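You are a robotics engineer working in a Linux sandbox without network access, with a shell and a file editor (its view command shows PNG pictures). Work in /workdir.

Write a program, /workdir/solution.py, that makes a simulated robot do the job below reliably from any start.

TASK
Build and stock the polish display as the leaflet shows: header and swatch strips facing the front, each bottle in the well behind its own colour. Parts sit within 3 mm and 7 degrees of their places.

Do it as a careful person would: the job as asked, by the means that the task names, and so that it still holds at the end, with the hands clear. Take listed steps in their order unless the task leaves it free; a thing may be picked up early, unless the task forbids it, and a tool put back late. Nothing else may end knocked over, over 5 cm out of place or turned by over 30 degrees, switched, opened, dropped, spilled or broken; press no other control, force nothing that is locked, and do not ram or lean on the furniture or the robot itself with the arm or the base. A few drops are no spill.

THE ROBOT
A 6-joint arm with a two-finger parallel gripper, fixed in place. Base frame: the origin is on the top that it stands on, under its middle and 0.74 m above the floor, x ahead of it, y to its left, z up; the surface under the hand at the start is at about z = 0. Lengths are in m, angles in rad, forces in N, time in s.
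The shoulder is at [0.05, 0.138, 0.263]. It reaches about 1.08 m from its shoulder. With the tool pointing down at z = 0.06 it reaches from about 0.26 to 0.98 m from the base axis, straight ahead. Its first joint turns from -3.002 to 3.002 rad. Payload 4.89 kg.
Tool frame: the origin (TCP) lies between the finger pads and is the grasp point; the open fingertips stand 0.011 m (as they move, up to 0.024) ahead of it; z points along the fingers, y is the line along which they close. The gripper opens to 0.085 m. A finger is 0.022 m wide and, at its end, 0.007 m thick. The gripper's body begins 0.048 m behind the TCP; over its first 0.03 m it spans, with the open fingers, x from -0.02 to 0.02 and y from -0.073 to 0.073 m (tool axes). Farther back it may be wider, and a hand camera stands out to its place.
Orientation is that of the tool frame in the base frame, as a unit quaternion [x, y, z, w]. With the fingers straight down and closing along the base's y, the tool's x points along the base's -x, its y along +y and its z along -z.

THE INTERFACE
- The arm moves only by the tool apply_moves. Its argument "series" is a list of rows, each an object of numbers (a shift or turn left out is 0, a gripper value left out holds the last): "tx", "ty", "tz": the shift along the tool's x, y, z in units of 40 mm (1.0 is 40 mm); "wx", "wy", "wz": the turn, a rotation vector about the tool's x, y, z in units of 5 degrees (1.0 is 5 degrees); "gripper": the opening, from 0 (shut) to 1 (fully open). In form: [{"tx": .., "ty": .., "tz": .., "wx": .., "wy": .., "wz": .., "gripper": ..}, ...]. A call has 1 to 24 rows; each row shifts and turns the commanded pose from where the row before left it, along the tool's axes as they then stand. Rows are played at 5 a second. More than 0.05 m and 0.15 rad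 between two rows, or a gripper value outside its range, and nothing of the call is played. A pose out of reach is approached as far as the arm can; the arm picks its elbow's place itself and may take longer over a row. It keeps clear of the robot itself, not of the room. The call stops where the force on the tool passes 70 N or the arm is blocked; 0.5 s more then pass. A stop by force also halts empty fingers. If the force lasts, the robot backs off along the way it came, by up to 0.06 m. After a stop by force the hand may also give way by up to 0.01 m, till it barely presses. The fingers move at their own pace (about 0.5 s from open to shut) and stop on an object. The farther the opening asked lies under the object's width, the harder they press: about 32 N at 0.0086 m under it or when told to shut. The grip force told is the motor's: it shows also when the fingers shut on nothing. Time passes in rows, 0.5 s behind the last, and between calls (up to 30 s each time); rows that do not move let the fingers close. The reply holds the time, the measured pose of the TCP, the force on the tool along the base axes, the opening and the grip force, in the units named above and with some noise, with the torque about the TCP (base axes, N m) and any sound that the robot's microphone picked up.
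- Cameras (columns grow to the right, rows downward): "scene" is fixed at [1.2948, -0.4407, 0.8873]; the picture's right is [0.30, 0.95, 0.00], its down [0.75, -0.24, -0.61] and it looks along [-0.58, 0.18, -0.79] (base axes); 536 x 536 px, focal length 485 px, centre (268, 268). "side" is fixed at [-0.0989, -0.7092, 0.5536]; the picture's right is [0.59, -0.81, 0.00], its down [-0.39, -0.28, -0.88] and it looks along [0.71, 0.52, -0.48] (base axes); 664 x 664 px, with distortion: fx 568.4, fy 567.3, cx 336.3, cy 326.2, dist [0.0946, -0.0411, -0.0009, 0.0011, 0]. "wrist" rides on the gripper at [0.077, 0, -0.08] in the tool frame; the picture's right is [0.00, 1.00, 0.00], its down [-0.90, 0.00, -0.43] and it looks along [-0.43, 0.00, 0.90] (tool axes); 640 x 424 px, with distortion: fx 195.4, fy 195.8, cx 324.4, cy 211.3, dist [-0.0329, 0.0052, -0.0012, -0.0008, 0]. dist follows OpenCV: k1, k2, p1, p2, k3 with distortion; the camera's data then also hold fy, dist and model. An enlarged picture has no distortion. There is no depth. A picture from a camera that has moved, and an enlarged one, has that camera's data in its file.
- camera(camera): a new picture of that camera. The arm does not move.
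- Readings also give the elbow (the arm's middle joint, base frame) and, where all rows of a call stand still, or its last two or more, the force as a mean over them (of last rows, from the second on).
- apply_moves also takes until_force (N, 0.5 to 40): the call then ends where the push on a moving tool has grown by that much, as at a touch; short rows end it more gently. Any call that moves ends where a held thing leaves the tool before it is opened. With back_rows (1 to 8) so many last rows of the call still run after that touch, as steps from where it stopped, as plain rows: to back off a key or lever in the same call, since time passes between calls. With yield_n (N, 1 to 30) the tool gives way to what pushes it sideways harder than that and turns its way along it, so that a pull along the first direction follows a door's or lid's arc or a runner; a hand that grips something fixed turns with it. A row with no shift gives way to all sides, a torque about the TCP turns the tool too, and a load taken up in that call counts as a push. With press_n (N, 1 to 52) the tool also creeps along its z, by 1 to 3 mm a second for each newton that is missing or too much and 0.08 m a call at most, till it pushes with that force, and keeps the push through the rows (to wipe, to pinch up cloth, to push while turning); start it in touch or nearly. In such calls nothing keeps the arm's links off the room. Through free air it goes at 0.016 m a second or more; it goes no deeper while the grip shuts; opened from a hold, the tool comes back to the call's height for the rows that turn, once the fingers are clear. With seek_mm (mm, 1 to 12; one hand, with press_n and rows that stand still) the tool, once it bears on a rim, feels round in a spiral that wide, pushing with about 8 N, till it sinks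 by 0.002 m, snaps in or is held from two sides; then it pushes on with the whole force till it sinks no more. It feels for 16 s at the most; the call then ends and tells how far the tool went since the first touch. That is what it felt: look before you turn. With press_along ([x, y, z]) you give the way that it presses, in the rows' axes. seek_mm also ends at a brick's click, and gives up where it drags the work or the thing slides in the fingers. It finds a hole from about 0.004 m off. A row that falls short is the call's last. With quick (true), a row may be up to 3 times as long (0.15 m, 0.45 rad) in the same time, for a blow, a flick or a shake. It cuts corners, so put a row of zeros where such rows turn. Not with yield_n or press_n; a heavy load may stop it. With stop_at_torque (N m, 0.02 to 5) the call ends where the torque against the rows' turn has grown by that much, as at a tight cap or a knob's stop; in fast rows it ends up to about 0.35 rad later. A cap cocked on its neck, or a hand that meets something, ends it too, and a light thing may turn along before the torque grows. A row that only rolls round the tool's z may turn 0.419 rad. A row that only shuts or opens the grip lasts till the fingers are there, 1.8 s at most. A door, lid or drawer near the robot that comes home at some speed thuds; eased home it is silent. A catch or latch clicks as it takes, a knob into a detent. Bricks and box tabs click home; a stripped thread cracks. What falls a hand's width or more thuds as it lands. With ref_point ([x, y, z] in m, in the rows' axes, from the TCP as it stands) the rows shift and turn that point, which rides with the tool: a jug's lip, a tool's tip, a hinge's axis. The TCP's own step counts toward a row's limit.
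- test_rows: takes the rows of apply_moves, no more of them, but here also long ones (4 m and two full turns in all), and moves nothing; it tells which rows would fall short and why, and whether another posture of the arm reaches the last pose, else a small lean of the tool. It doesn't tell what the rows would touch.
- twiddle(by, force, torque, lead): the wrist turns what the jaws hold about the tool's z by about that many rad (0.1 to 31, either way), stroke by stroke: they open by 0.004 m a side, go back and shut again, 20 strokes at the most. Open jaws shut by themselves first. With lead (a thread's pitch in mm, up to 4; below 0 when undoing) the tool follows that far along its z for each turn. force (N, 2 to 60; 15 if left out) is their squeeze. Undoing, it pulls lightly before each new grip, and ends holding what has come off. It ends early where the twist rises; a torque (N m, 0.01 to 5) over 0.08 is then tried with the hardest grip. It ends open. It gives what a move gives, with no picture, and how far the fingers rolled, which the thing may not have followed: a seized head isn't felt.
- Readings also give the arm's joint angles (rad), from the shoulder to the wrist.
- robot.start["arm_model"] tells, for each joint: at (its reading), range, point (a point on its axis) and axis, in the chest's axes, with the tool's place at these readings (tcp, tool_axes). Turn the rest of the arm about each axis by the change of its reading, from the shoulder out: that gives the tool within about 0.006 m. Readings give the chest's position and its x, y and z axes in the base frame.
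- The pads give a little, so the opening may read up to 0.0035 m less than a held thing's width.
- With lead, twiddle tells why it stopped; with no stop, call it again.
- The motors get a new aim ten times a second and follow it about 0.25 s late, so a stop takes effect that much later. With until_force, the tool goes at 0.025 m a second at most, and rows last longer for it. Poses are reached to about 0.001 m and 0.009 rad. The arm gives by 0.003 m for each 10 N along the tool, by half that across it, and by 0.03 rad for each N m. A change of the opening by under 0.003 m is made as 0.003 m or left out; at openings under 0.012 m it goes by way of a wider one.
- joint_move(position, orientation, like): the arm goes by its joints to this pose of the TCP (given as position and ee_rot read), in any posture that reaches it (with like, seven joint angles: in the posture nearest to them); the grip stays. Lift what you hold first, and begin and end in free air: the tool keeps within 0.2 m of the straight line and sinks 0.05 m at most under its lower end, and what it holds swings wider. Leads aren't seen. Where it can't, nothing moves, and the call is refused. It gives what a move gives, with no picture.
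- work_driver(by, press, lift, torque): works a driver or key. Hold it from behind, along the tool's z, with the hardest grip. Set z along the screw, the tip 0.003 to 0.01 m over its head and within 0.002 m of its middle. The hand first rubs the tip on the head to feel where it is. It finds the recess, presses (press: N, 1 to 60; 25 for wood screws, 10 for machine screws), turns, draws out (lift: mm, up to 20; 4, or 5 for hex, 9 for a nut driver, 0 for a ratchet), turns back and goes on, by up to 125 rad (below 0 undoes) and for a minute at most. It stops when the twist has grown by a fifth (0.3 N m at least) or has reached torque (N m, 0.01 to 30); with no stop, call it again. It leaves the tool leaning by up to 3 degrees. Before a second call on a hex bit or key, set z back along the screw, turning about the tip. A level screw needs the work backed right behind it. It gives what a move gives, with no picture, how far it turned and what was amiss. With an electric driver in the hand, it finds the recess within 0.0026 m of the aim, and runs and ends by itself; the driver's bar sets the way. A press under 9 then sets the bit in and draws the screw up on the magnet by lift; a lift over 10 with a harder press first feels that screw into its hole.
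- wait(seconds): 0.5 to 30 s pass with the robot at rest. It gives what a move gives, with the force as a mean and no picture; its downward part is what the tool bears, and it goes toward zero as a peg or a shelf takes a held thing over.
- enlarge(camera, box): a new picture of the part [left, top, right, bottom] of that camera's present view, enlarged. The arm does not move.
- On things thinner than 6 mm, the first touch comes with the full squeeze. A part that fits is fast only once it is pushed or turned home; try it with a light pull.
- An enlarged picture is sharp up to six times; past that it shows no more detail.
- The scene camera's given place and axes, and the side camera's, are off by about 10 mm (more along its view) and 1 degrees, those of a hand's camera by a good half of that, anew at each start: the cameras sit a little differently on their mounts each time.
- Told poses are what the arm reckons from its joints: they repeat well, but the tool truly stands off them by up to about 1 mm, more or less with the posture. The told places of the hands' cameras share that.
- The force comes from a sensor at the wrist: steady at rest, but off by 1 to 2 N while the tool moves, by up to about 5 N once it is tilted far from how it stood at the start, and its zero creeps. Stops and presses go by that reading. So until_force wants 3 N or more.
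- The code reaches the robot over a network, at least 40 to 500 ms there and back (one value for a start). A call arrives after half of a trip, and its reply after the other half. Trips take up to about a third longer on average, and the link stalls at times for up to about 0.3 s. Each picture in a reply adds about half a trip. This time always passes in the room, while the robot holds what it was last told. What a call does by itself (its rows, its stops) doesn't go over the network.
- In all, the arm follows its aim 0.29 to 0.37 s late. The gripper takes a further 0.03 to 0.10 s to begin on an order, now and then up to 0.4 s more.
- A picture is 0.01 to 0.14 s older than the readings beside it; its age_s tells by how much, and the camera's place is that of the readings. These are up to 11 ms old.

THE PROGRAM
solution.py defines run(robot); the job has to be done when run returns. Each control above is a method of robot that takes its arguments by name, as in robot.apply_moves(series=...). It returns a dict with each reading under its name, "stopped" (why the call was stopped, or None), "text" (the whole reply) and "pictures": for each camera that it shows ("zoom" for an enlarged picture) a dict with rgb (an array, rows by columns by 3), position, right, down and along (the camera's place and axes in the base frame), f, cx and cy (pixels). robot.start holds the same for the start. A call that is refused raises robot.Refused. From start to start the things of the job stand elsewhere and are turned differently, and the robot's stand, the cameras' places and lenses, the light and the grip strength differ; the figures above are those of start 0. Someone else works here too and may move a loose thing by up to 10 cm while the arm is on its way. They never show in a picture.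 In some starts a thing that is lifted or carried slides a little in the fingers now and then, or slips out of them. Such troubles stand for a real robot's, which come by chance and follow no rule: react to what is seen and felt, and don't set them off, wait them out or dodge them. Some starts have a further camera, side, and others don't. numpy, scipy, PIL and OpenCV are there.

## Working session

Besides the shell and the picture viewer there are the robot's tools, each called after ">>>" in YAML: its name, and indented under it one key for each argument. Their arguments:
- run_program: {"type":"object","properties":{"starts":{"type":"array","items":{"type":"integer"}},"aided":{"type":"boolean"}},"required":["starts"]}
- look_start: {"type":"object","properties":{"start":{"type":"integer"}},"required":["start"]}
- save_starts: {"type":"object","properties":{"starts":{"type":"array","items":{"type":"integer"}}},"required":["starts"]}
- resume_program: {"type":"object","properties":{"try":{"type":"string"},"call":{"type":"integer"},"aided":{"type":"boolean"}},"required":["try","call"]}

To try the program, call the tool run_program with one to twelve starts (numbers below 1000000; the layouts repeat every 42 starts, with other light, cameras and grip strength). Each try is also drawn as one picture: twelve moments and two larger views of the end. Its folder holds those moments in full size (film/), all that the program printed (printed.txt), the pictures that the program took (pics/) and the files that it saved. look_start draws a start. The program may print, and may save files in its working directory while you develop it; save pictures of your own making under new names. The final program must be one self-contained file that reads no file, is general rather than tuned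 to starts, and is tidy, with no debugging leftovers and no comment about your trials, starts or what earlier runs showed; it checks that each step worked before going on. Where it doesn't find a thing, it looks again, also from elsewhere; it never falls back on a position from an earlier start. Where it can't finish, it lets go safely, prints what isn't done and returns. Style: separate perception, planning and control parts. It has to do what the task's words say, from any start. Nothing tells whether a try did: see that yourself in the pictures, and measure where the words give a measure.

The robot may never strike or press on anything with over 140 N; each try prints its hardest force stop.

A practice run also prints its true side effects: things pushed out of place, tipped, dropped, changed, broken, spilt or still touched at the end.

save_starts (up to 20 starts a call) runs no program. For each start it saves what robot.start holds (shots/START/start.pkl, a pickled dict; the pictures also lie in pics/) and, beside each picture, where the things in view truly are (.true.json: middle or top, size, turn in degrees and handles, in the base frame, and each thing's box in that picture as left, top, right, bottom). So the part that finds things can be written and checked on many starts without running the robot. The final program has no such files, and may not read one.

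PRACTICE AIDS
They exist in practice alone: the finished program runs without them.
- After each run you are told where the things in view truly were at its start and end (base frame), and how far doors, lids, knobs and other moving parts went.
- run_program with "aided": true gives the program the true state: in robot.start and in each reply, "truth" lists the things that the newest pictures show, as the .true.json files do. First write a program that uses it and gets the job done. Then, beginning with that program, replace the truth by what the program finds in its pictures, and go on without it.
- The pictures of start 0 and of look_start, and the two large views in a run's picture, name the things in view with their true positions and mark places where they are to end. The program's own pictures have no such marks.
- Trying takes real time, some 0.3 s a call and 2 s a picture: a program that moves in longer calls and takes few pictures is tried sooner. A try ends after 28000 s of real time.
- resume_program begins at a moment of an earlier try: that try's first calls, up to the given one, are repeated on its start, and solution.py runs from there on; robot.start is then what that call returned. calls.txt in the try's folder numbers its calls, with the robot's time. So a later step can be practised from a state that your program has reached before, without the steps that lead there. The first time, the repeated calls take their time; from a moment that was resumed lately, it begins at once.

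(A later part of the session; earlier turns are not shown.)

```bash
cd /workdir; cat src/45_world.py src/50_plan.py
```

```text
# ----------------------------------------------------------------------------
# Perception: what stands where
# ----------------------------------------------------------------------------
class Kind:
    """A sort of part. Given in mm and degrees.

    levels: heights at which it may stand, in its holder or on it;
    lean and play: how far it can lean in its holder, and in its seat;
    support: the share of its edges that a picture must meet;
    hover: the height over its seat from which it is lined up;
    falls: how it may lie after a fall, as heights of its middle, pitches and rolls.
    """

    def __init__(self, name, shape, count=1, levels=(0,), lean=0, play=0, support=0.3, hover=0, falls=()):
        self.name, self.shape, self.count, self.support = name, shape, count, support
        self.levels, self.lean, self.play, self.hover = np.array(levels) / 1000, lean, play, hover / 1000
        poses = [pose(Z * z / 1000, 0, pitch, roll) @ pose(-shape.bounds.mean(0))
                 for ranges in falls for z, pitch, roll in product(*ranges)]
        self.falls = [T for T in poses if apply(T, corners(shape.bounds))[:, 2].min() > -0.008]

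    def rests(self, upset=False, fallen=False):
        """How it may stand at the start or, if upset, after a knock or a fall."""
        rests = [pose(Z * z) for z in self.levels[:1 if self.lean and not upset else None]]
        if upset and self.lean:
            rests += [pose(Z * z, roll=roll) for z in self.levels[:1] for roll in (-self.lean, self.lean)]
        return rests + self.falls * fallen

    def sway(self, upset=False):
        """Doubt about its tilt, about its own axes."""
        return np.array([2.6 if self.lean else 0.3, 0.3, 0.3]) + (3 if self.falls else 1.5) * upset


BASES, LEAFLETS = Kind("base", BASE), Kind("leaflet", LEAFLET, support=0.2)
HEADERS = Kind("header", HEADER, 1, (4, 16), 12, 2.5, 0.40, 52)
SIDES = Kind("side", SIDE, 2, (4, 16), 12, 2, 0.34, 36,
             [((5, 16, 27, 40), (-13, 0, 13), (-103, -90, -77, 77, 90, 103))])
TIERS = Kind("tier", TIER, 2, (2, 17), 0, 0, 0.38, 56, [(range(15, 125, 15), (-11, 0, 11), (-50, -25, 0, 25, 50))])
BOTTLES = Kind("bottle", BOTTLE, 12, (3, 17), 0, 0, 0.35, 88,
               [((15, 31, 82, 117), (90,), (0,)), ((107, 142), (0,), (0,))])
STRIPS = Kind("strip", STRIP, 3, (4, 10), 24, 0, 0.45, 30)
PLANKS = Kind("fallen strip", PLANK, 3, (), 8, 8, 0.5, 30, [((4, 17, 71, 106), (0,), (90,))])
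LOOSE_KINDS = (HEADERS, SIDES, TIERS, BOTTLES, STRIPS, PLANKS)


class Part:
    """A thing on the table. Once fitted, place is where it belongs in the base's frame."""

    def __init__(self, kind, T, support=0.0, views=(), upset=False):
        self.kind, self.pose, self.support = kind, T, support
        self.views, self.upset, self.place, self.colour = list(views), upset, None, None

    @property
    def shape(self):
        return self.kind.shape

    @property
    def forms(self):
        """The kinds as which it may turn up after a fall."""
        return (STRIPS, PLANKS) if self.kind in (STRIPS, PLANKS) else (self.kind,)

    def unlike(self, other):
        """How different two parts are: by colour if they have one, else by place."""
        if self.colour is None:
            return apart(self.pose, other.pose)[0]
        change = self.colour - other.colour
        return np.linalg.norm(change - 0.5 * change.mean())

    def extent(self, margin=0.008):
        return apply(self.pose, corners(self.shape.bounds + [[-margin], [margin]]))

    def overlaps(self, other):
        if apart(self.pose, other.pose)[0] > 0.3:
            return False
        gap = distance_to(apply(self.pose, skin(self.shape.cores)), other.pose, other.shape.boxes).min()
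        return gap < (-0.001 if self.upset and self.kind.falls else 0.001)

    @property
    def foot(self):
        """The height of its lowest corner."""
        return self.extent(0)[:, 2].min()

    @property
    def top(self):
        return self.extent(0)[:, 2].max()


def assembly(parts, origin):
    """The parts as one shape in the origin's frame."""
    return Shape([moved_edges(inv(origin) @ p.pose, p.shape.edges) for p in parts], BASE.boxes)


class World:
    """The parts as last seen. Its methods take pictures that were made already and move nothing."""

    def __init__(self):
        self.parts, self.base, self.leaflet = [], None, None

    def loose(self, *kinds):
        return [p for p in self.parts if p.kind in kinds and p.place is None]

    def fitted(self):
        return [p for p in self.parts if p.place is not None]

    def others(self, without):
        return [p for p in (*self.parts, self.leaflet) if p and p not in without]

    def solids(self, *without):
        return [(p.pose, LEAFLET_STAND if p is self.leaflet else p.shape.boxes) for p in self.others(without)]

    def blockers(self, *without):
        return [(p.pose, p.shape.cores) for p in self.others(without) if p is not self.leaflet]

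    def screened(self, eye, target):
        """Whether the leaflet stands between the two points."""
        ends = apply(inv(self.leaflet.pose), [eye, target]) if self.leaflet else None
        return ends is not None and rays_hit(ends[0], ends[1:], LEAFLET.boxes)[0]

    def under(self, part):
        """The base or the tier on which a part lies, or None."""
        foot = np.r_[part.extent(0)[:, :2].mean(0), part.foot][None]
        return next((p for p in self.fitted() if p.kind in (BASES, TIERS)
                     and distance_to(foot, p.pose, p.shape.boxes)[0] < 0.003), None)

    def find_base(self, views, centre, radius):
        """Likely bases, best first, in pictures whose camera is not adjusted yet."""
        found = search(views, BASE, BASES.rests(), centre, radius, BASES.support, lift=15, lean=1.5)
        return [Part(BASES, pose((*T[:2, 3], 0), yaw_of(T)), support) for T, support in found]

    def adjust_wrist(self, views):
        """Fits the wrist camera's mount and the base together, from pictures of the base from all sides."""
        level = pose((*self.base.pose[:2, 3], 0), yaw_of(self.base.pose))
        reaches = (0.003, 0.0015, 0.001, 0.001)
        if len(views) < 5:
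            reaches = (0.024, 0.016, 0.012, 0.008, 0.005, *reaches)
        self.base.pose, self.base.support = fit(views, BASE, level, spread((20, 20, 1), (0.05, 0.05, 5)),
                                                reaches=reaches, camera_doubt=spread(8, 1))
        return self.base.support > BASES.support

    def adjust_fixed(self, views):
        """Fits a fixed camera's mount to the parts; False if it does not see them."""
        shape = assembly(self.parts, np.eye(4))
        return bool(views) and align_camera(views, shape, self.blockers()) > 0.25

    def find_leaflet(self, views):
        found = search(views, LEAFLET, [pose(roll=-30)], self.base.pose[:3, 3], 0.35, LEAFLETS.support)
        self.leaflet = Part(LEAFLETS, *found[0]) if found else None

    def sight(self, views, kinds, centre, radius, upset=False, fallen=False):
        """Everything in the pictures that looks like a part of one of these kinds."""
        blockers = [(p.pose, p.shape.cores) for p in self.fitted()]
        return [Part(kind, T, support, views, upset) for kind in LOOSE_KINDS if views and kind in kinds
                for T, support in search(views, kind.shape, kind.rests(upset, fallen), centre, radius,
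                                         kind.support, kind.count, blockers, upset, lean=kind.sway(upset))]

    def admits(self, part, gone=()):
        """Whether a sighting is clear enough and runs into neither the table nor a part that is still there."""
        return (part.support > part.kind.support and part.foot > -0.003
                and not any(part.overlaps(p) for p in self.others(gone)))

    def choose(self, sightings, wanted):
        """The clearest sightings that run into nothing else, as many of each kind as wanted."""
        chosen = []
        for part in sorted(sightings, key=lambda p: (LOOSE_KINDS.index(p.kind), -p.support)):
            if (sum(p.kind is part.kind for p in chosen) < wanted.count(part.kind) and self.admits(part)
                    and not any(part.overlaps(p) for p in chosen)):
                chosen.append(part)
        return chosen

    def face_print(self, part, ways, views, blockers):
        """Gives a strip or the header the one of these poses at which its print shows; False if it has none.

        Empty slots and rims look much like a strip's edges, so an upset strip has to show its swatches clearly.
        """
        marks = np.nan_to_num([print_contrast(views, part.shape, T, blockers) for T in ways], nan=0.25)
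        part.pose, part.support = fit(views, part.shape, ways[marks.argmax()], spread(1, 0.5), blockers)
        if part.upset: log("  print", marks)  # dev
        return marks.max() > (0.6 if part.upset and part.kind is STRIPS else 0.2)

    def study(self, part, more_views=()):
        """Settles a sighted part's pose, the way that it faces, and its colour; False if it does not hold up."""
        views = [*part.views, *more_views]
        blockers = self.blockers(part, *(p for p in self.loose(*part.forms) if part.overlaps(p)))
        top = pose(part.shape.bounds[1] * Z)
        rolls = range(-24, 25, 6) if part.upset and part.kind is STRIPS else (0,)
        fits = [fit(views, part.shape, T, resting_doubt(T, lean=part.kind.sway(part.upset)), blockers)
                for T in (part.pose @ top @ pose(roll=roll) @ inv(top) for roll in rolls)]
        part.pose, part.support = max(fits, key=lambda found: found[1])
        real = True
        if part.kind in (STRIPS, HEADERS):
            real &= self.face_print(part, [part.pose, part.pose @ pose(yaw=180)], views, blockers)
        if part.kind in (STRIPS, BOTTLES):
            part.colour = (strip_colour if part.kind is STRIPS else lacquer_colour)(views, part.pose, blockers)
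            real &= np.isfinite(part.colour).all()
        if part.upset: log("  study", part.kind.name, ps(part.pose), part.support, real, part.colour)  # dev
        part.support *= real
        return part.support > part.kind.support

    def read_plank(self, part, views):
        """Tells which way round a strip is that was stood on end; False if it does not stand there."""
        blockers = self.blockers(part)
        poses = part.pose @ grid((-0.002, 0, 0.002), 0, 0, np.linspace(-12, 12, 49), 0, 0)
        standing = poses[edge_share(views, PLANK, poses, 0.0015, 250, blockers).argmax()]
        log("  plank", ps(standing))  # dev
        strip = Part(STRIPS, standing, upset=True)
        if self.face_print(strip, [standing @ T for T in STRIP_IN_PLANK], views, blockers):
            part.kind, part.pose = STRIPS, strip.pose
        return part.kind is STRIPS

    def find_at(self, part, T, views):
        """Looks for a part that may have dropped into the slot or well at T; False if it is not there.

        A strip may also have come to stand beside the slot, and one that lies there must not pass for standing.
        """
        part.pose, part.upset = T, True
        if part.kind is not STRIPS:
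            return self.track_released(part, views, part.kind.lean)
        found = []
        for across in (0, -4, 4, -7, 7, -10, 10):
            part.pose = T @ pose((0, across / 1000, 0.007 if across else 0))
            self.track_released(part, views, 0 if across else STRIPS.lean)
            if self.face_print(part, [part.pose], views, self.blockers(part)):
                found.append((part.support, part.pose))
        part.support, part.pose = max(found, key=lambda result: result[0], default=(0.0, T))
        rests = [rest for rest in PLANKS.falls if abs(rest[2, 3] - T[2, 3] - 0.008) < 0.015]
        return part.support > STRIPS.support and not search(views, PLANK, rests, T[:3, 3], 0.04, part.support + 0.05,
                                                            1, self.blockers(part), True, lean=PLANKS.sway(True))

    def sort_out(self, sightings, wanted, more_views):
        """Studies all sightings of the survey, and takes the best of them for the loose parts."""
        for part in sightings:
            self.study(part, more_views)
        self.parts = [self.base]
        self.parts += self.choose(sightings, wanted)

    def confirm(self, part, views):
        """Refines the pose of a part that is about to be taken; False if it is not there."""
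        doubt = resting_doubt(part.pose, lift=0.3, lean=0.4 * part.kind.sway())
        T, support = fit(views, part.shape, part.pose, doubt, self.blockers(part))
        if len(views) == 1 or support < part.kind.support: log("  confirm", part.kind.name, ps(inv(part.pose) @ T), round(support, 2))  # dev
        if support > part.kind.support:
            part.pose = T
        return support > part.kind.support

    def missing(self, views, centre, radius):
        """The loose parts near the centre that the pictures should show and do not."""
        near = [p for p in self.loose(*LOOSE_KINDS) if np.linalg.norm((p.pose[:3, 3] - centre)[:2]) < radius]
        return [p for p in near if sum(visible(view, p.shape, p.pose, self.blockers(p)).sum() for view in views) > 40
                and not self.confirm(p, views)]

    def track_held(self, part, views, pads):
        """Follows a part that may have slid and turned between the finger pads; False if it is not seen."""
        across = np.abs(pads[:3, 1] @ part.pose[:3, :3]) > 0.7
        turns = np.linspace(-1, 1, 25) * (12 if across[1] and part.kind is not BOTTLES else 30)
        slides = grid(np.arange(-8, 9) * 0.002, 0, np.arange(-3, 15) * 0.002, 0, turns, 0)
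        doubt = spread(np.where(across, 1, 2), np.where(across, 1.5, (0.4, 0.4, 0.7)))
        part.pose, part.support = trace(views, part.shape, part.pose, pads @ slides @ inv(pads) @ part.pose,
                                        doubt, self.blockers(part))
        return part.support > 0.25

    def track_released(self, part, views, lean):
        """Follows a part that was let go over a slot or well, where it may stick or lean; False if it is not seen."""
        middle = pose(part.shape.bounds.mean(0))
        rolls = grid(0, 0, 0, np.linspace(-lean, lean, 1 + 2 * min(6, int(lean))), 0, 0)
        slides = grid(np.arange(-4, 5) * 0.002, 0, np.arange(-1, 12) * 0.002, 0, np.arange(-5, 6) * 2, 0)
        poses = part.pose @ rolls[:, None] @ middle @ slides @ inv(middle)
        part.pose, part.support = trace(views, part.shape, part.pose, poses.reshape(-1, 4, 4),
                                        spread(2, (3, 1.5, 1)), self.blockers(part))
        return part.support > part.kind.support

    def shift_display(self, T):
        motion = T @ inv(self.base.pose)
        for part in self.fitted():
            part.pose = motion @ part.pose

    def track_display(self, views):
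        """Follows small shifts of the base with all that is on it; False if it is not there."""
        T, support = fit(views, assembly(self.fitted(), self.base.pose), self.base.pose,
                         spread((5, 5, 0.1), (0.02, 0.02, 3)), self.blockers(), (0.005, 0.003, 0.0015, 0.001))
        log("  display", ps(inv(self.base.pose) @ T), round(support, 2))  # dev
        if support > BASES.support:
            self.shift_display(T)
        return support > BASES.support

    def find_display(self, views):
        shape = assembly(self.fitted(), self.base.pose)
        centre = self.base.pose[:3, 3]
        found = search(views, shape, [pose(centre * Z)], centre, 0.16, BASES.support, lift=0.3, lean=0.05)
        if found:
            self.shift_display(found[0][0])
        return bool(found)

    def track_play(self, part, views):
        """Refines where a fitted part stands within the play of its seat."""
        T, support = fit(views, part.shape, part.pose, spread((0.6, 0.6, 0.1), (0.15, 0.1, 0.3)),
                         self.blockers(part), (0.0015, 0.001))
        log("  play", part.kind.name, ps(inv(self.base.pose @ part.place) @ T), round(support, 2))  # dev
        if support > 0.3:
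            part.pose = T

    def sits(self, part, place):
        """Whether the part is all the way down in its place, and in line with it."""
        error = inv(self.base.pose @ place) @ part.pose
        foot, middle = corners(part.shape.bounds * [1, 1, 0]), part.shape.bounds.mean(0)
        angle = lean_of(error) if part.kind is BOTTLES else apart(np.eye(4), error)[1]
        log("  seated", ps(error), round(part.support, 2), np.array([apply(error, foot)[:, 2].max() * 1000, np.linalg.norm(apply(error, middle) - middle) * 1000, angle]))  # dev
        truth_log(None, part)  # dev
        return (part.kind is not PLANKS and apply(error, foot)[:, 2].max() < 0.003 and angle < 5
                and np.linalg.norm(apply(error, middle) - middle) < 0.0028)

# ----------------------------------------------------------------------------
# Planning: reach, clearance and routes
# ----------------------------------------------------------------------------
SHOULDER = np.array([0.06, 0.0, 0.263])
UPPER_ARM, FOREARM, WRIST_OFFSET, WRIST_LINK, HAND_LENGTH = 0.425, 0.392, 0.134, 0.1, 0.242
OVER_BOTTLES, VIEW_FLOOR = 0.1, 0.115
JOINT_RANGES = np.radians([(-165, 165), (-90, 108), (15, 155), (-60, 265), (25, 155), (-172, 172)])


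def tool_pose(xyz, heading, tilt=0.0, roll=0.0):
    """Fingers down with the camera on the side of the heading; tilt swings the fingers that way."""
    return pose(xyz, heading, -tilt, 180) @ pose(roll=roll)


def heading_of(T):
    return np.degrees(np.arctan2(T[0, 1], -T[1, 1]))


def posture(T):
    """Joint angles for a tool pose, and points along the forearm and the wrist."""
    outer = T[:3, 3] - HAND_LENGTH * T[:3, 2]
    x, y, _ = outer - SHOULDER
    q1 = np.arctan2(y, x) - np.arcsin(min(1.0, WRIST_OFFSET / np.hypot(x, y)))
    ahead, left = np.array([np.cos(q1), np.sin(q1), 0]), np.array([-np.sin(q1), np.cos(q1), 0])
    link = unit(np.cross(T[:3, 2], left))
    inner = outer - WRIST_LINK * link
    out, up = (inner - SHOULDER) @ ahead, inner[2] - SHOULDER[2]
    q3 = np.arccos(np.clip((out ** 2 + up ** 2 - UPPER_ARM ** 2 - FOREARM ** 2) / (2 * UPPER_ARM * FOREARM), -1, 1))
    q2 = np.arctan2(out, up) - np.arctan2(FOREARM * np.sin(q3), UPPER_ARM + FOREARM * np.cos(q3))
    q4, q5 = q2 + q3 + np.arctan2(link[2], link @ ahead), np.arccos(T[:3, 2] @ left)
    elbow = SHOULDER + UPPER_ARM * (np.sin(q2) * ahead + np.cos(q2) * Z)
    spine = np.vstack([np.linspace(elbow, inner - WRIST_OFFSET * left, 6), inner, outer])
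    return np.array([q1, q2, q3, q4, q5, np.arctan2(link @ T[:3, 1], -link @ T[:3, 0])]), spine


def in_reach(T):
    q, spine = posture(T)
    clear_of_shoulder = np.hypot(*(spine[-1] - SHOULDER)[:2]) > 0.24
    return clear_of_shoulder and ((JOINT_RANGES[:, 0] < q) & (q < JOINT_RANGES[:, 1])).all()


def leg(A, B, step=0.045, turn_step=0.135):
    """Poses from A to B, eased at both ends; the wrist turns the way that its range allows."""
    change = np.degrees(posture(B)[0] - posture(A)[0])
    turn = wrap(heading_of(B) - heading_of(A))
    if abs(change[5]) > 90:
        turn += 360 * round((change[0] - change[5] - turn) / 360)
    rest = rotvec((pose(yaw=turn) @ A)[:3, :3].T @ B[:3, :3])
    length = max(apart(A, B)[0] / step, (np.radians(abs(turn)) + np.linalg.norm(rest)) / turn_step)
    k = np.arange(int(np.ceil(length)) + 2)
    pace = np.minimum(3, np.minimum(k + 1, len(k) - k))
    return [frame((pose(yaw=s * turn) @ A @ twist([0, 0, 0, *(s * rest)]))[:3, :3],
                  A[:3, 3] + s * (B - A)[:3, 3]) for s in np.cumsum(pace) / pace.sum()]


def clearance(T, points, solids):
    """How far the arm, and the points that ride on its tool, stay from the solids (5 cm at most)."""
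    points, spine, least = apply(T, points), posture(T)[1], 0.05
    low, high = points.min(0) - least, points.max(0) + least
    for place, boxes in solids:
        least = min(least, distance_to(spine, place, boxes).min() - 0.065)
        hull = apply(place, corners(np.array([boxes[:, 0].min(0), boxes[:, 1].max(0)])))
        if (hull.min(0) < high).all() and (hull.max(0) > low).all():
            near = ((points > hull.min(0) - 0.05) & (points < hull.max(0) + 0.05)).all(1)
            least = min(least, distance_to(points[near], place, boxes).min(initial=1.0))
    return least


def routes(start, goal, points, solids):
    """Ways from start to goal that keep clear, lowest first: up, across and down."""
    ends = [min(0.012, clearance(T, points, solids) - 0.002) for T in (start, goal)]
    if ends[1] < 0:
        return
    span = goal[:3, 3] - start[:3, 3]

    def clear(poses, margin, floor=-1.0):
        return all(in_reach(T) and apply(T, points)[:, 2].min() > floor
                   and clearance(T, points, solids) > margin for T in poses)

    short = np.linalg.norm(span[:2]) < 0.02
    if clear(leg(start, goal, 0.02), *((min(ends),) if short else (0.018, OVER_BOTTLES))):
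        yield leg(start, goal)
    lowest = min(start[2, 3], goal[2, 3])
    for ramp, height, (swing_a, swing_b) in product((0, 0.3), lowest + np.arange(0.02, 0.42, 0.025),
                                                    ((0, 0), (0, 1), (1, 0))):
        first = shifted(start, ramp * span * [1, 1, 0] + Z * max(0, height - start[2, 3]))
        last = raised(goal, max(0, height - goal[2, 3]))
        stops = [first, last]
        if swing_a or swing_b:
            stops.insert(1, frame((first if swing_a else last)[:3, :3], (first + last)[:3, 3] / 2))
        if (all(in_reach(T) for T in stops)
                and all(clear(leg(A, B, 0.02), 0.018, OVER_BOTTLES) for A, B in zip(stops, stops[1:]))
                and clear(leg(start, first, 0.02), ends[0]) and clear(leg(last, goal, 0.02), ends[1])):
            stops = [start, *stops, goal]
            yield [T for A, B in zip(stops, stops[1:]) if max(apart(A, B)) > 1e-4 for T in leg(A, B)]
```

```bash
cd /workdir; cat src/55_steps.py src/60_arm.py
```

```text
# ----------------------------------------------------------------------------
# Planning: where to look, the leaflet's steps, grasps and the ways into the seats
# ----------------------------------------------------------------------------
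def circle(centre, radius, height=0.03):
    return np.c_[ring(*centre[:2], radius)[:, :2], np.full(20, height)]


def viewpoints(eye, target, mount, now, solids, headings=range(0, 360, 20), roll=0):
    """Tool poses that put the wrist camera at the eye, with the target clear of the fingers; handiest first.

    They keep well clear of the solids, and high enough to pass over whatever else lies on the table.
    """
    sight, options, hand = np.subtract(target, eye), [], hand_skin(FULL_GAP, 0.012)
    for heading in headings:
        tilt = np.degrees(np.arctan2(sight @ pose(yaw=heading)[:3, 0], -sight[2])) + 7
        T = tool_pose(eye, heading, tilt, roll) @ pose(-mount[:3, 3])
        if in_reach(T) and apply(T, hand)[:, 2].min() > VIEW_FLOOR:
            options.append((abs(tilt) + 0.1 * np.degrees(abs(posture(T)[0][5] - posture(now)[0][5])), T))
    options.sort(key=lambda option: option[0])
    return islice((T for _, T in options if clearance(T, hand, solids) > 0.02), 4)


def zones_round(base, onlooker):
    """Middles of the patches of table to search: first those beside the base and on the onlooker's side of it."""
    front = np.sign(apply(inv(base), onlooker)[1])
    spots = [(0, 0.13), (-0.33, 0.1), (0.33, 0.1), (0, -0.15), (-0.33, -0.2), (0.33, -0.2),
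             (0, 0.42), (-0.33, 0.4), (0.33, 0.4), (-0.6, 0), (0.6, 0)]
    centres = [apply(base, (x, front * y, 0)) for x, y in spots]
    return [c for c in centres if 0.15 < np.hypot(*c[:2]) < 1.15]


ROWS = [pose((0, -0.066, 0.006)), pose((0, -0.010, 0.0552)), pose((0, 0.046, 0.090))]
ROW_NAMES = ("bottom", "middle", "top")


class Step:
    """One part to fit: its place in the base's frame, and the earlier steps whose parts bear it."""

    def __init__(self, name, kind, place, bearers=()):
        self.name, self.kind, self.place, self.bearers = name, kind, place, bearers
        self.part = self.home = self.origin = None
        self.tries = self.failures = 0

    @property
    def done(self):
        return self.part is not None and self.part.place is not None

    def seat(self, base):
        """The place in the robot's frame, following the play of the parts that bear it."""
        if not self.bearers:
            return base @ self.place
        ends = apply(base, [(x / 1000, *self.place[1:3, 3]) for x in SIDES_X])
        moved = np.array([apply(step.part.pose @ inv(base @ step.place), end)
                          for step, end in zip((self.bearers[0], self.bearers[-1]), ends)])
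        turn = np.degrees(np.cross(unit(ends[1] - ends[0]), unit(moved[1] - moved[0]))[2])
        return pose(moved.mean(0), turn) @ pose(-ends.mean(0)) @ base @ self.place


def leaflet_steps():
    """All steps in the leaflet's order; rows run from the bottom up, wells from left to right."""
    sides = [Step(f"{name} side", SIDES, pose((x / 1000, 0.028, 0.006), 90))
             for name, x in zip(("left", "right"), SIDES_X)]
    tiers = [Step(f"{name} tier", TIERS, row, sides) for name, row in zip(ROW_NAMES[1:], ROWS[1:])]
    rows = list(zip(ROW_NAMES, ROWS, ([], tiers[:1], tiers[1:])))
    strips = [Step(f"{name} strip", STRIPS, row @ pose((0, -0.019, 0.006)), tier) for name, row, tier in rows]
    bottles = [Step(f"bottle {k} of the {name} row", BOTTLES, row @ pose((x / 1000, 0.007, 0.004)), tier)
               for name, row, tier in rows for k, x in enumerate(WELLS_X, 1)]
    return [*sides, *tiers, *strips, *bottles, Step("header", HEADERS, pose((0, 0.084, 0.088)), sides)]


def strips_by_row(strips):
    """Cream, silver and gold, told apart by how yellow they are."""
    silver, cream, gold = sorted(strips, key=lambda part: part.colour[0] - part.colour[2])
    return cream, silver, gold


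class Handle:
    """Where the fingers take a part. Given in mm and degrees.

    width and opening: its size across the fingers, and their gap round it;
    spots: where the lowest corner of the fingertips may go (x, z); tilt: the favoured tilt of the hand;
    beds: the frames on the part in which these hold, with y across the fingers and z towards the hand.
    """

    def __init__(self, width, opening, spots, tilt, beds=(np.eye(4),)):
        self.width, self.opening, self.spots = width / 1000, opening / 1000, np.array(spots) / 1000
        self.tilt, self.beds = tilt, beds

    def tool(self, spot, heading, tilt):
        tips = tool_pose((spot[0], 0, spot[1] + 0.011 * np.sin(np.radians(abs(tilt)))), heading, tilt)
        return tips @ pose((0, 0, -finger_tip(self.width)))


def plate_beds(x, z, thickness):
    """Beds under a plate that lies on either face, for fingers that close along the plate's x."""
    return [frame(np.c_[Z, side * X, side * Y], np.array([x, -side * thickness / 2, z]) / 1000) for side in (1, -1)]


HANDLES = {
    HEADERS: Handle(4, 20, [(0, 98)], 25),
    SIDES: Handle(8, 22, [(4, 70), (16, 72)], 5),
    TIERS: Handle(53, 61, [(0, 1.5), (-20, 1.5), (20, 1.5)], 0),
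    BOTTLES: Handle(16.8, 32, [(0, 48)], 10),
    STRIPS: Handle(4, 16, [(0, 13)], 10),
    PLANKS: Handle(25, 34, [(-5, 0.3), (35, 0.3)], 45, plate_beds(0, 90, 4)),
}
SIDE_FORK = Handle(18, 27, [(3, 0.5)], 45, plate_beds(56, 98, 8))
TIER_EDGE = Handle(14, 24, [(0, -18), (48, -18), (-48, -18)], 0,
                   [pose((0, side * 0.0265, 0.007), roll=-side * 90) for side in (1, -1)])


def handle_of(part):
    """A fallen side is taken by its fork, and a tilted tier by its raised edge."""
    if part.kind is SIDES and lean_of(part.pose) > 60:
        return SIDE_FORK
    return TIER_EDGE if part.kind is TIERS and abs(part.pose[2, 1]) > 0.42 else HANDLES[part.kind]


class Grasp:
    """A way to take a part.

    tool: the tool's pose on the gripped part; give: how the part's frame moves as the fingers
    close on it; turn: how the part is turned in its seat.
    """

    def __init__(self, part, handle, bed, tool, give):
        self.part, self.handle, self.bed, self.tool, self.give, self.turn = part, handle, bed, bed @ tool, give, None
        self.opening = handle.opening + round(0.05 * abs(give[1, 2]), 3) * (part.kind is STRIPS)

    def on(self, lift=0.0):
        """The tool's pose on the part, or with the part drawn out by so much."""
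        T = self.part.pose @ self.give
        axis = T[:3, np.abs(T[2, :3]).argmax()]
        return shifted(T @ self.tool, lift * (axis * np.sign(axis[2]) if self.part.kind.lean else Z))

    def before(self, gap):
        """The tool's pose on its way in, with the fingertips this far short of the part."""
        part, T = self.part, self.on()
        way = Z if part.kind is BOTTLES else (part.pose @ self.give @ self.bed)[:3, 2]
        depth = ((part.extent(0) - apply(T, Z * finger_tip(self.handle.width))) @ way).max()
        return shifted(T, (depth + gap) * way)

    def room(self, solids):
        """The least clearance of the open hand on its way in."""
        return min(clearance(T, hand_skin(self.opening), solids)
                   for T in (self.on(0.003), self.before(0.005), self.before(0.025)))


def freedoms(part, handle):
    """The gives, the turns in its seat and the hand's headings that a part allows.

    A bottle is round, so it may be taken from any side and set down either way across its row.
    A strip has play in its holder: the fingers set it upright, or lean it away from what is near.
    Of a fallen strip either end may go down. A tier held by its edge is set down on the other edge.
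    """
    gives, turns = [np.eye(4)], [np.eye(4)]
    if part.kind is BOTTLES:
        return [pose(yaw=spin) for spin in range(0, 360, 15)], [pose(yaw=-90), pose(yaw=90)], (0,)
    if part.kind is STRIPS and lean_of(part.pose) < 60:
        gives += [pose(roll=roll - np.degrees(np.arcsin(part.pose[2, 1]))) for roll in (0, -4, 4)]
    elif part.kind is PLANKS:
        gives, turns = [np.eye(4), pose(PLANK.bounds[1] * Z, pitch=180)], [np.eye(4), pose(yaw=180)]
    elif handle is TIER_EDGE:
        turns = [pose(Z * 0.025, yaw, 0, 45 * np.sign(part.pose[2, 1])) for yaw in (0, 180)]
    return gives, turns, (0, 180)


def grasps(part, seat, solids):
    """Ways to take a part that also suit its seat, best first."""
    kind, handle, options, floor = part.kind, handle_of(part), [], part.foot - 0.0005
    outline = np.vstack([corners(b) for b in hand_boxes(handle.opening)])
    gives, turns, headings = freedoms(part, handle)
    beds = [bed for bed in handle.beds if (part.pose @ bed)[2, 2] > -0.3]
    for (k, spot), heading, tilt, give, bed in product(enumerate(handle.spots), headings, range(-45, 46, 5), gives, beds):
        grasp = Grasp(part, handle, bed, handle.tool(spot, heading, tilt), give)
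        T = grasp.on()
        if in_reach(T) and in_reach(raised(T, 0.08)) and apply(T, outline)[:, 2].min() > floor:
            q = posture(T)[0]
            strain = 40 * max(0, q[2] - 2.35) + 100 * max(0, 0.5 - q[2]) + 2 * abs(q[5]) * (kind is BOTTLES)
            strain += 5 * lean_of(part.pose @ give) * (kind is STRIPS)
            options.append((abs(tilt - handle.tilt) + max(0, -tilt) + 12 * k + strain, grasp))
    options.sort(key=lambda option: option[0])
    for margin, (_, grasp) in product((0.006, 0.002, -0.003 * (kind is TIERS)), options):
        if grasp.turn is None and grasp.room(solids) > margin:
            seated = [seat @ turn @ grasp.tool for turn in turns]
            rooms = [clearance(T, hand_skin(handle.opening), solids)
                     if in_reach(T) and in_reach(raised(T, kind.hover)) else -1 for T in seated]
            if max(rooms) > margin:
                grasp.turn = turns[np.argmax(rooms)]
                yield grasp


def rakes(part, shelf, solids):
    """Strokes (from, to) of the wide open fingers that draw a strip lying on a shelf to its front edge."""
    lying, hand = apply(inv(shelf.pose), part.extent(0)), hand_skin(FULL_GAP)
    front, top = shelf.shape.bounds[0, 1], shelf.shape.bounds[1, 2]
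    for tilt in (30, 25, 20, 40, 50):
        sin, cos = np.sin(np.radians(tilt)), np.cos(np.radians(tilt))
        tips = [(lying[:, 0].mean(), rear + 0.003 * sin / cos + 0.011 * cos, top + 0.0012 + 0.011 * sin)
                for rear in (lying[:, 1].max() + 0.004, front + 0.0195)]
        stroke = [shelf.pose @ tool_pose(xyz, 90, tilt) @ pose(Z * -finger_tip(FULL_GAP)) for xyz in tips]
        if (tips[0][1] > tips[1][1] + 0.008
                and all(in_reach(T) and clearance(raised(T, 0.002), hand, solids) > 0.002 for T in stroke)):
            yield stroke


def way_in(kind, end):
    """A part's poses in its seat's frame, from just over the seat to a firm push into it.

    Sides and strips fit their slots closely end to end. They dip one end in short
    of the slot's end, slide up against it, and only then lower the other end.
    """
    half = kind.shape.bounds[1, 0]

    def at(height, out=0.0, dip=0.0, back=0.0):
        corner = pose((end * half, 0, 0))
        return pose((end * out / 1000, back / 1000, height / 1000)) @ corner @ pose(pitch=end * dip) @ inv(corner)

    if kind in (SIDES, STRIPS):
        depth, low, dip = (14, 8.5, 4.0) if kind is SIDES else (8, 3, 2.6)
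        stops = [at(depth + 4, -2.5, dip), at(low, -2.5, dip), at(low, 1.2, dip), at(low, 1.2), at(low - 1)]
    elif kind is TIERS:
        stops = [at(40, back=-3), at(19, back=-3), at(16)]
    elif kind is HEADERS:
        stops = [at(36), at(16.5), at(16, back=2), at(15, back=-2), at(14)]
    else:
        stops = [at(15)]
    poses, foot = stops[:1], corners(kind.shape.bounds)
    for A, B in zip(stops, [*stops[1:], at(-4)]):
        count = int(np.ceil(np.abs(apply(B, foot) - apply(A, foot)).max() / 0.0025))
        poses += [A @ twist(as_twist(inv(A) @ B) * k / count) for k in range(1, count + 1)]
    return poses

# ----------------------------------------------------------------------------
# Control: the arm, the gripper and the cameras
# ----------------------------------------------------------------------------
class Arm:
    """Follows lists of tool poses and keeps the latest readings."""

    def __init__(self, robot):
        self.robot = robot
        self.read(robot.start)
        self.aim = self.pose

    def read(self, reply):
        self.reply = reply
        self.pose = frame(Rotation.from_quat(reply["ee_rot"]).as_matrix(), reply["position"])
        self.gap, self.force = reply["finger_gap"], np.array(reply["ft_force"])

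    @staticmethod
    def rows(start, poses):
        units = np.repeat([0.04, np.radians(5)], 3)
        return [dict(zip(("tx", "ty", "tz", "wx", "wy", "wz"), (as_twist(inv(A) @ B) / units).tolist()))
                for A, B in zip([start, *poses], poses)]

    def can_follow(self, poses):
        """The robot's own word on whether it reaches these poses in turn."""
        picked = poses[::-int(np.ceil(len(poses) / 24))][::-1]
        try:
            return "fall short" not in self.robot.test_rows(series=self.rows(self.aim, picked))["text"]
        except self.robot.Refused:
            return False

    def follow(self, poses, gap=None, **guard):
        """Goes through the poses, one a row. False if something stopped it."""
        for k in range(0, len(poses), 24):
            series = self.rows(self.aim, poses[k:k + 24])
            if gap is not None:
                series[0]["gripper"] = gap / FULL_GAP
            self.read(self.robot.apply_moves(series=series, **guard))
            if self.reply["stopped"]:
                self.aim = self.pose
                return False
            self.aim = poses[k:k + 24][-1]
        return True

    def settle(self):
        """Lets the arm come to rest in free air, and drops any drift of the aim from the readings."""
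        self.read(self.robot.wait(seconds=0.5))
        distance, angle = apart(self.aim, self.pose)
        if distance > 0.001 or angle > 0.5:
            self.aim = self.pose

    def go(self, goal, **guard):
        return self.follow(leg(self.aim, goal), **guard)

    def feel(self, goal, force, step):
        """Creeps to the goal. False if the push grew by the force before that."""
        count = int(np.ceil(apart(self.aim, goal)[0] / step)) or 1
        line = np.linspace(self.aim[:3, 3], goal[:3, 3], count + 1)[1:]
        return self.follow([frame(goal[:3, :3], xyz) for xyz in line], until_force=force)

    def stir(self, radius):
        """Leans lightly on what the tool has met and circles once, so that a near miss slips in."""
        angles = np.linspace(0, 2 * np.pi, 9)
        path = [(radius * np.cos(a), radius * np.sin(a), -depth) for a, depth in zip(angles, np.linspace(0.001, 0.002, 9))]
        self.follow([shifted(self.aim, by) for by in (*path, (0, 0, -0.002))])

    def seek(self, force=10, radius=4):
        """Lets the robot feel round for a seat straight below the tool."""
        self.follow([self.aim] * 3, press_n=force, seek_mm=radius, press_along=(-self.aim[2, :3]).tolist())
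        self.aim = self.pose

    def grip(self, gap):
        self.follow([self.aim], gap)


class Eyes:
    """Takes pictures of given points."""

    def __init__(self, robot, arm):
        self.robot, self.arm = robot, arm
        self.cameras = {name: Camera(name, picture) for name, picture in robot.start["pictures"].items()}
        self.wrist = self.cameras["wrist"]
        self.fixed = [name for name in self.cameras if name != "wrist"]
        self.mount = inv(arm.pose) @ self.wrist.told

    def look(self, points, name="wrist"):
        """A list with a picture of the points, empty if the camera does not face them."""
        camera, hand = self.cameras[name], hand_boxes(self.arm.gap)
        on_hand = camera is self.wrist
        told = self.arm.pose @ self.mount if on_hand else camera.told
        window = camera.window(told, points)
        if window is None:
            return []
        picture = self.robot.enlarge(camera=name, box=window)["pictures"]["zoom"]
        picture = dict(picture, position=told[:3, 3])
        return [View(camera, picture, [(self.arm.pose, hand[:-1] if on_hand else hand)])]

    def look_fixed(self, points):
        return [view for name in self.fixed for view in self.look(points, name)]
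```

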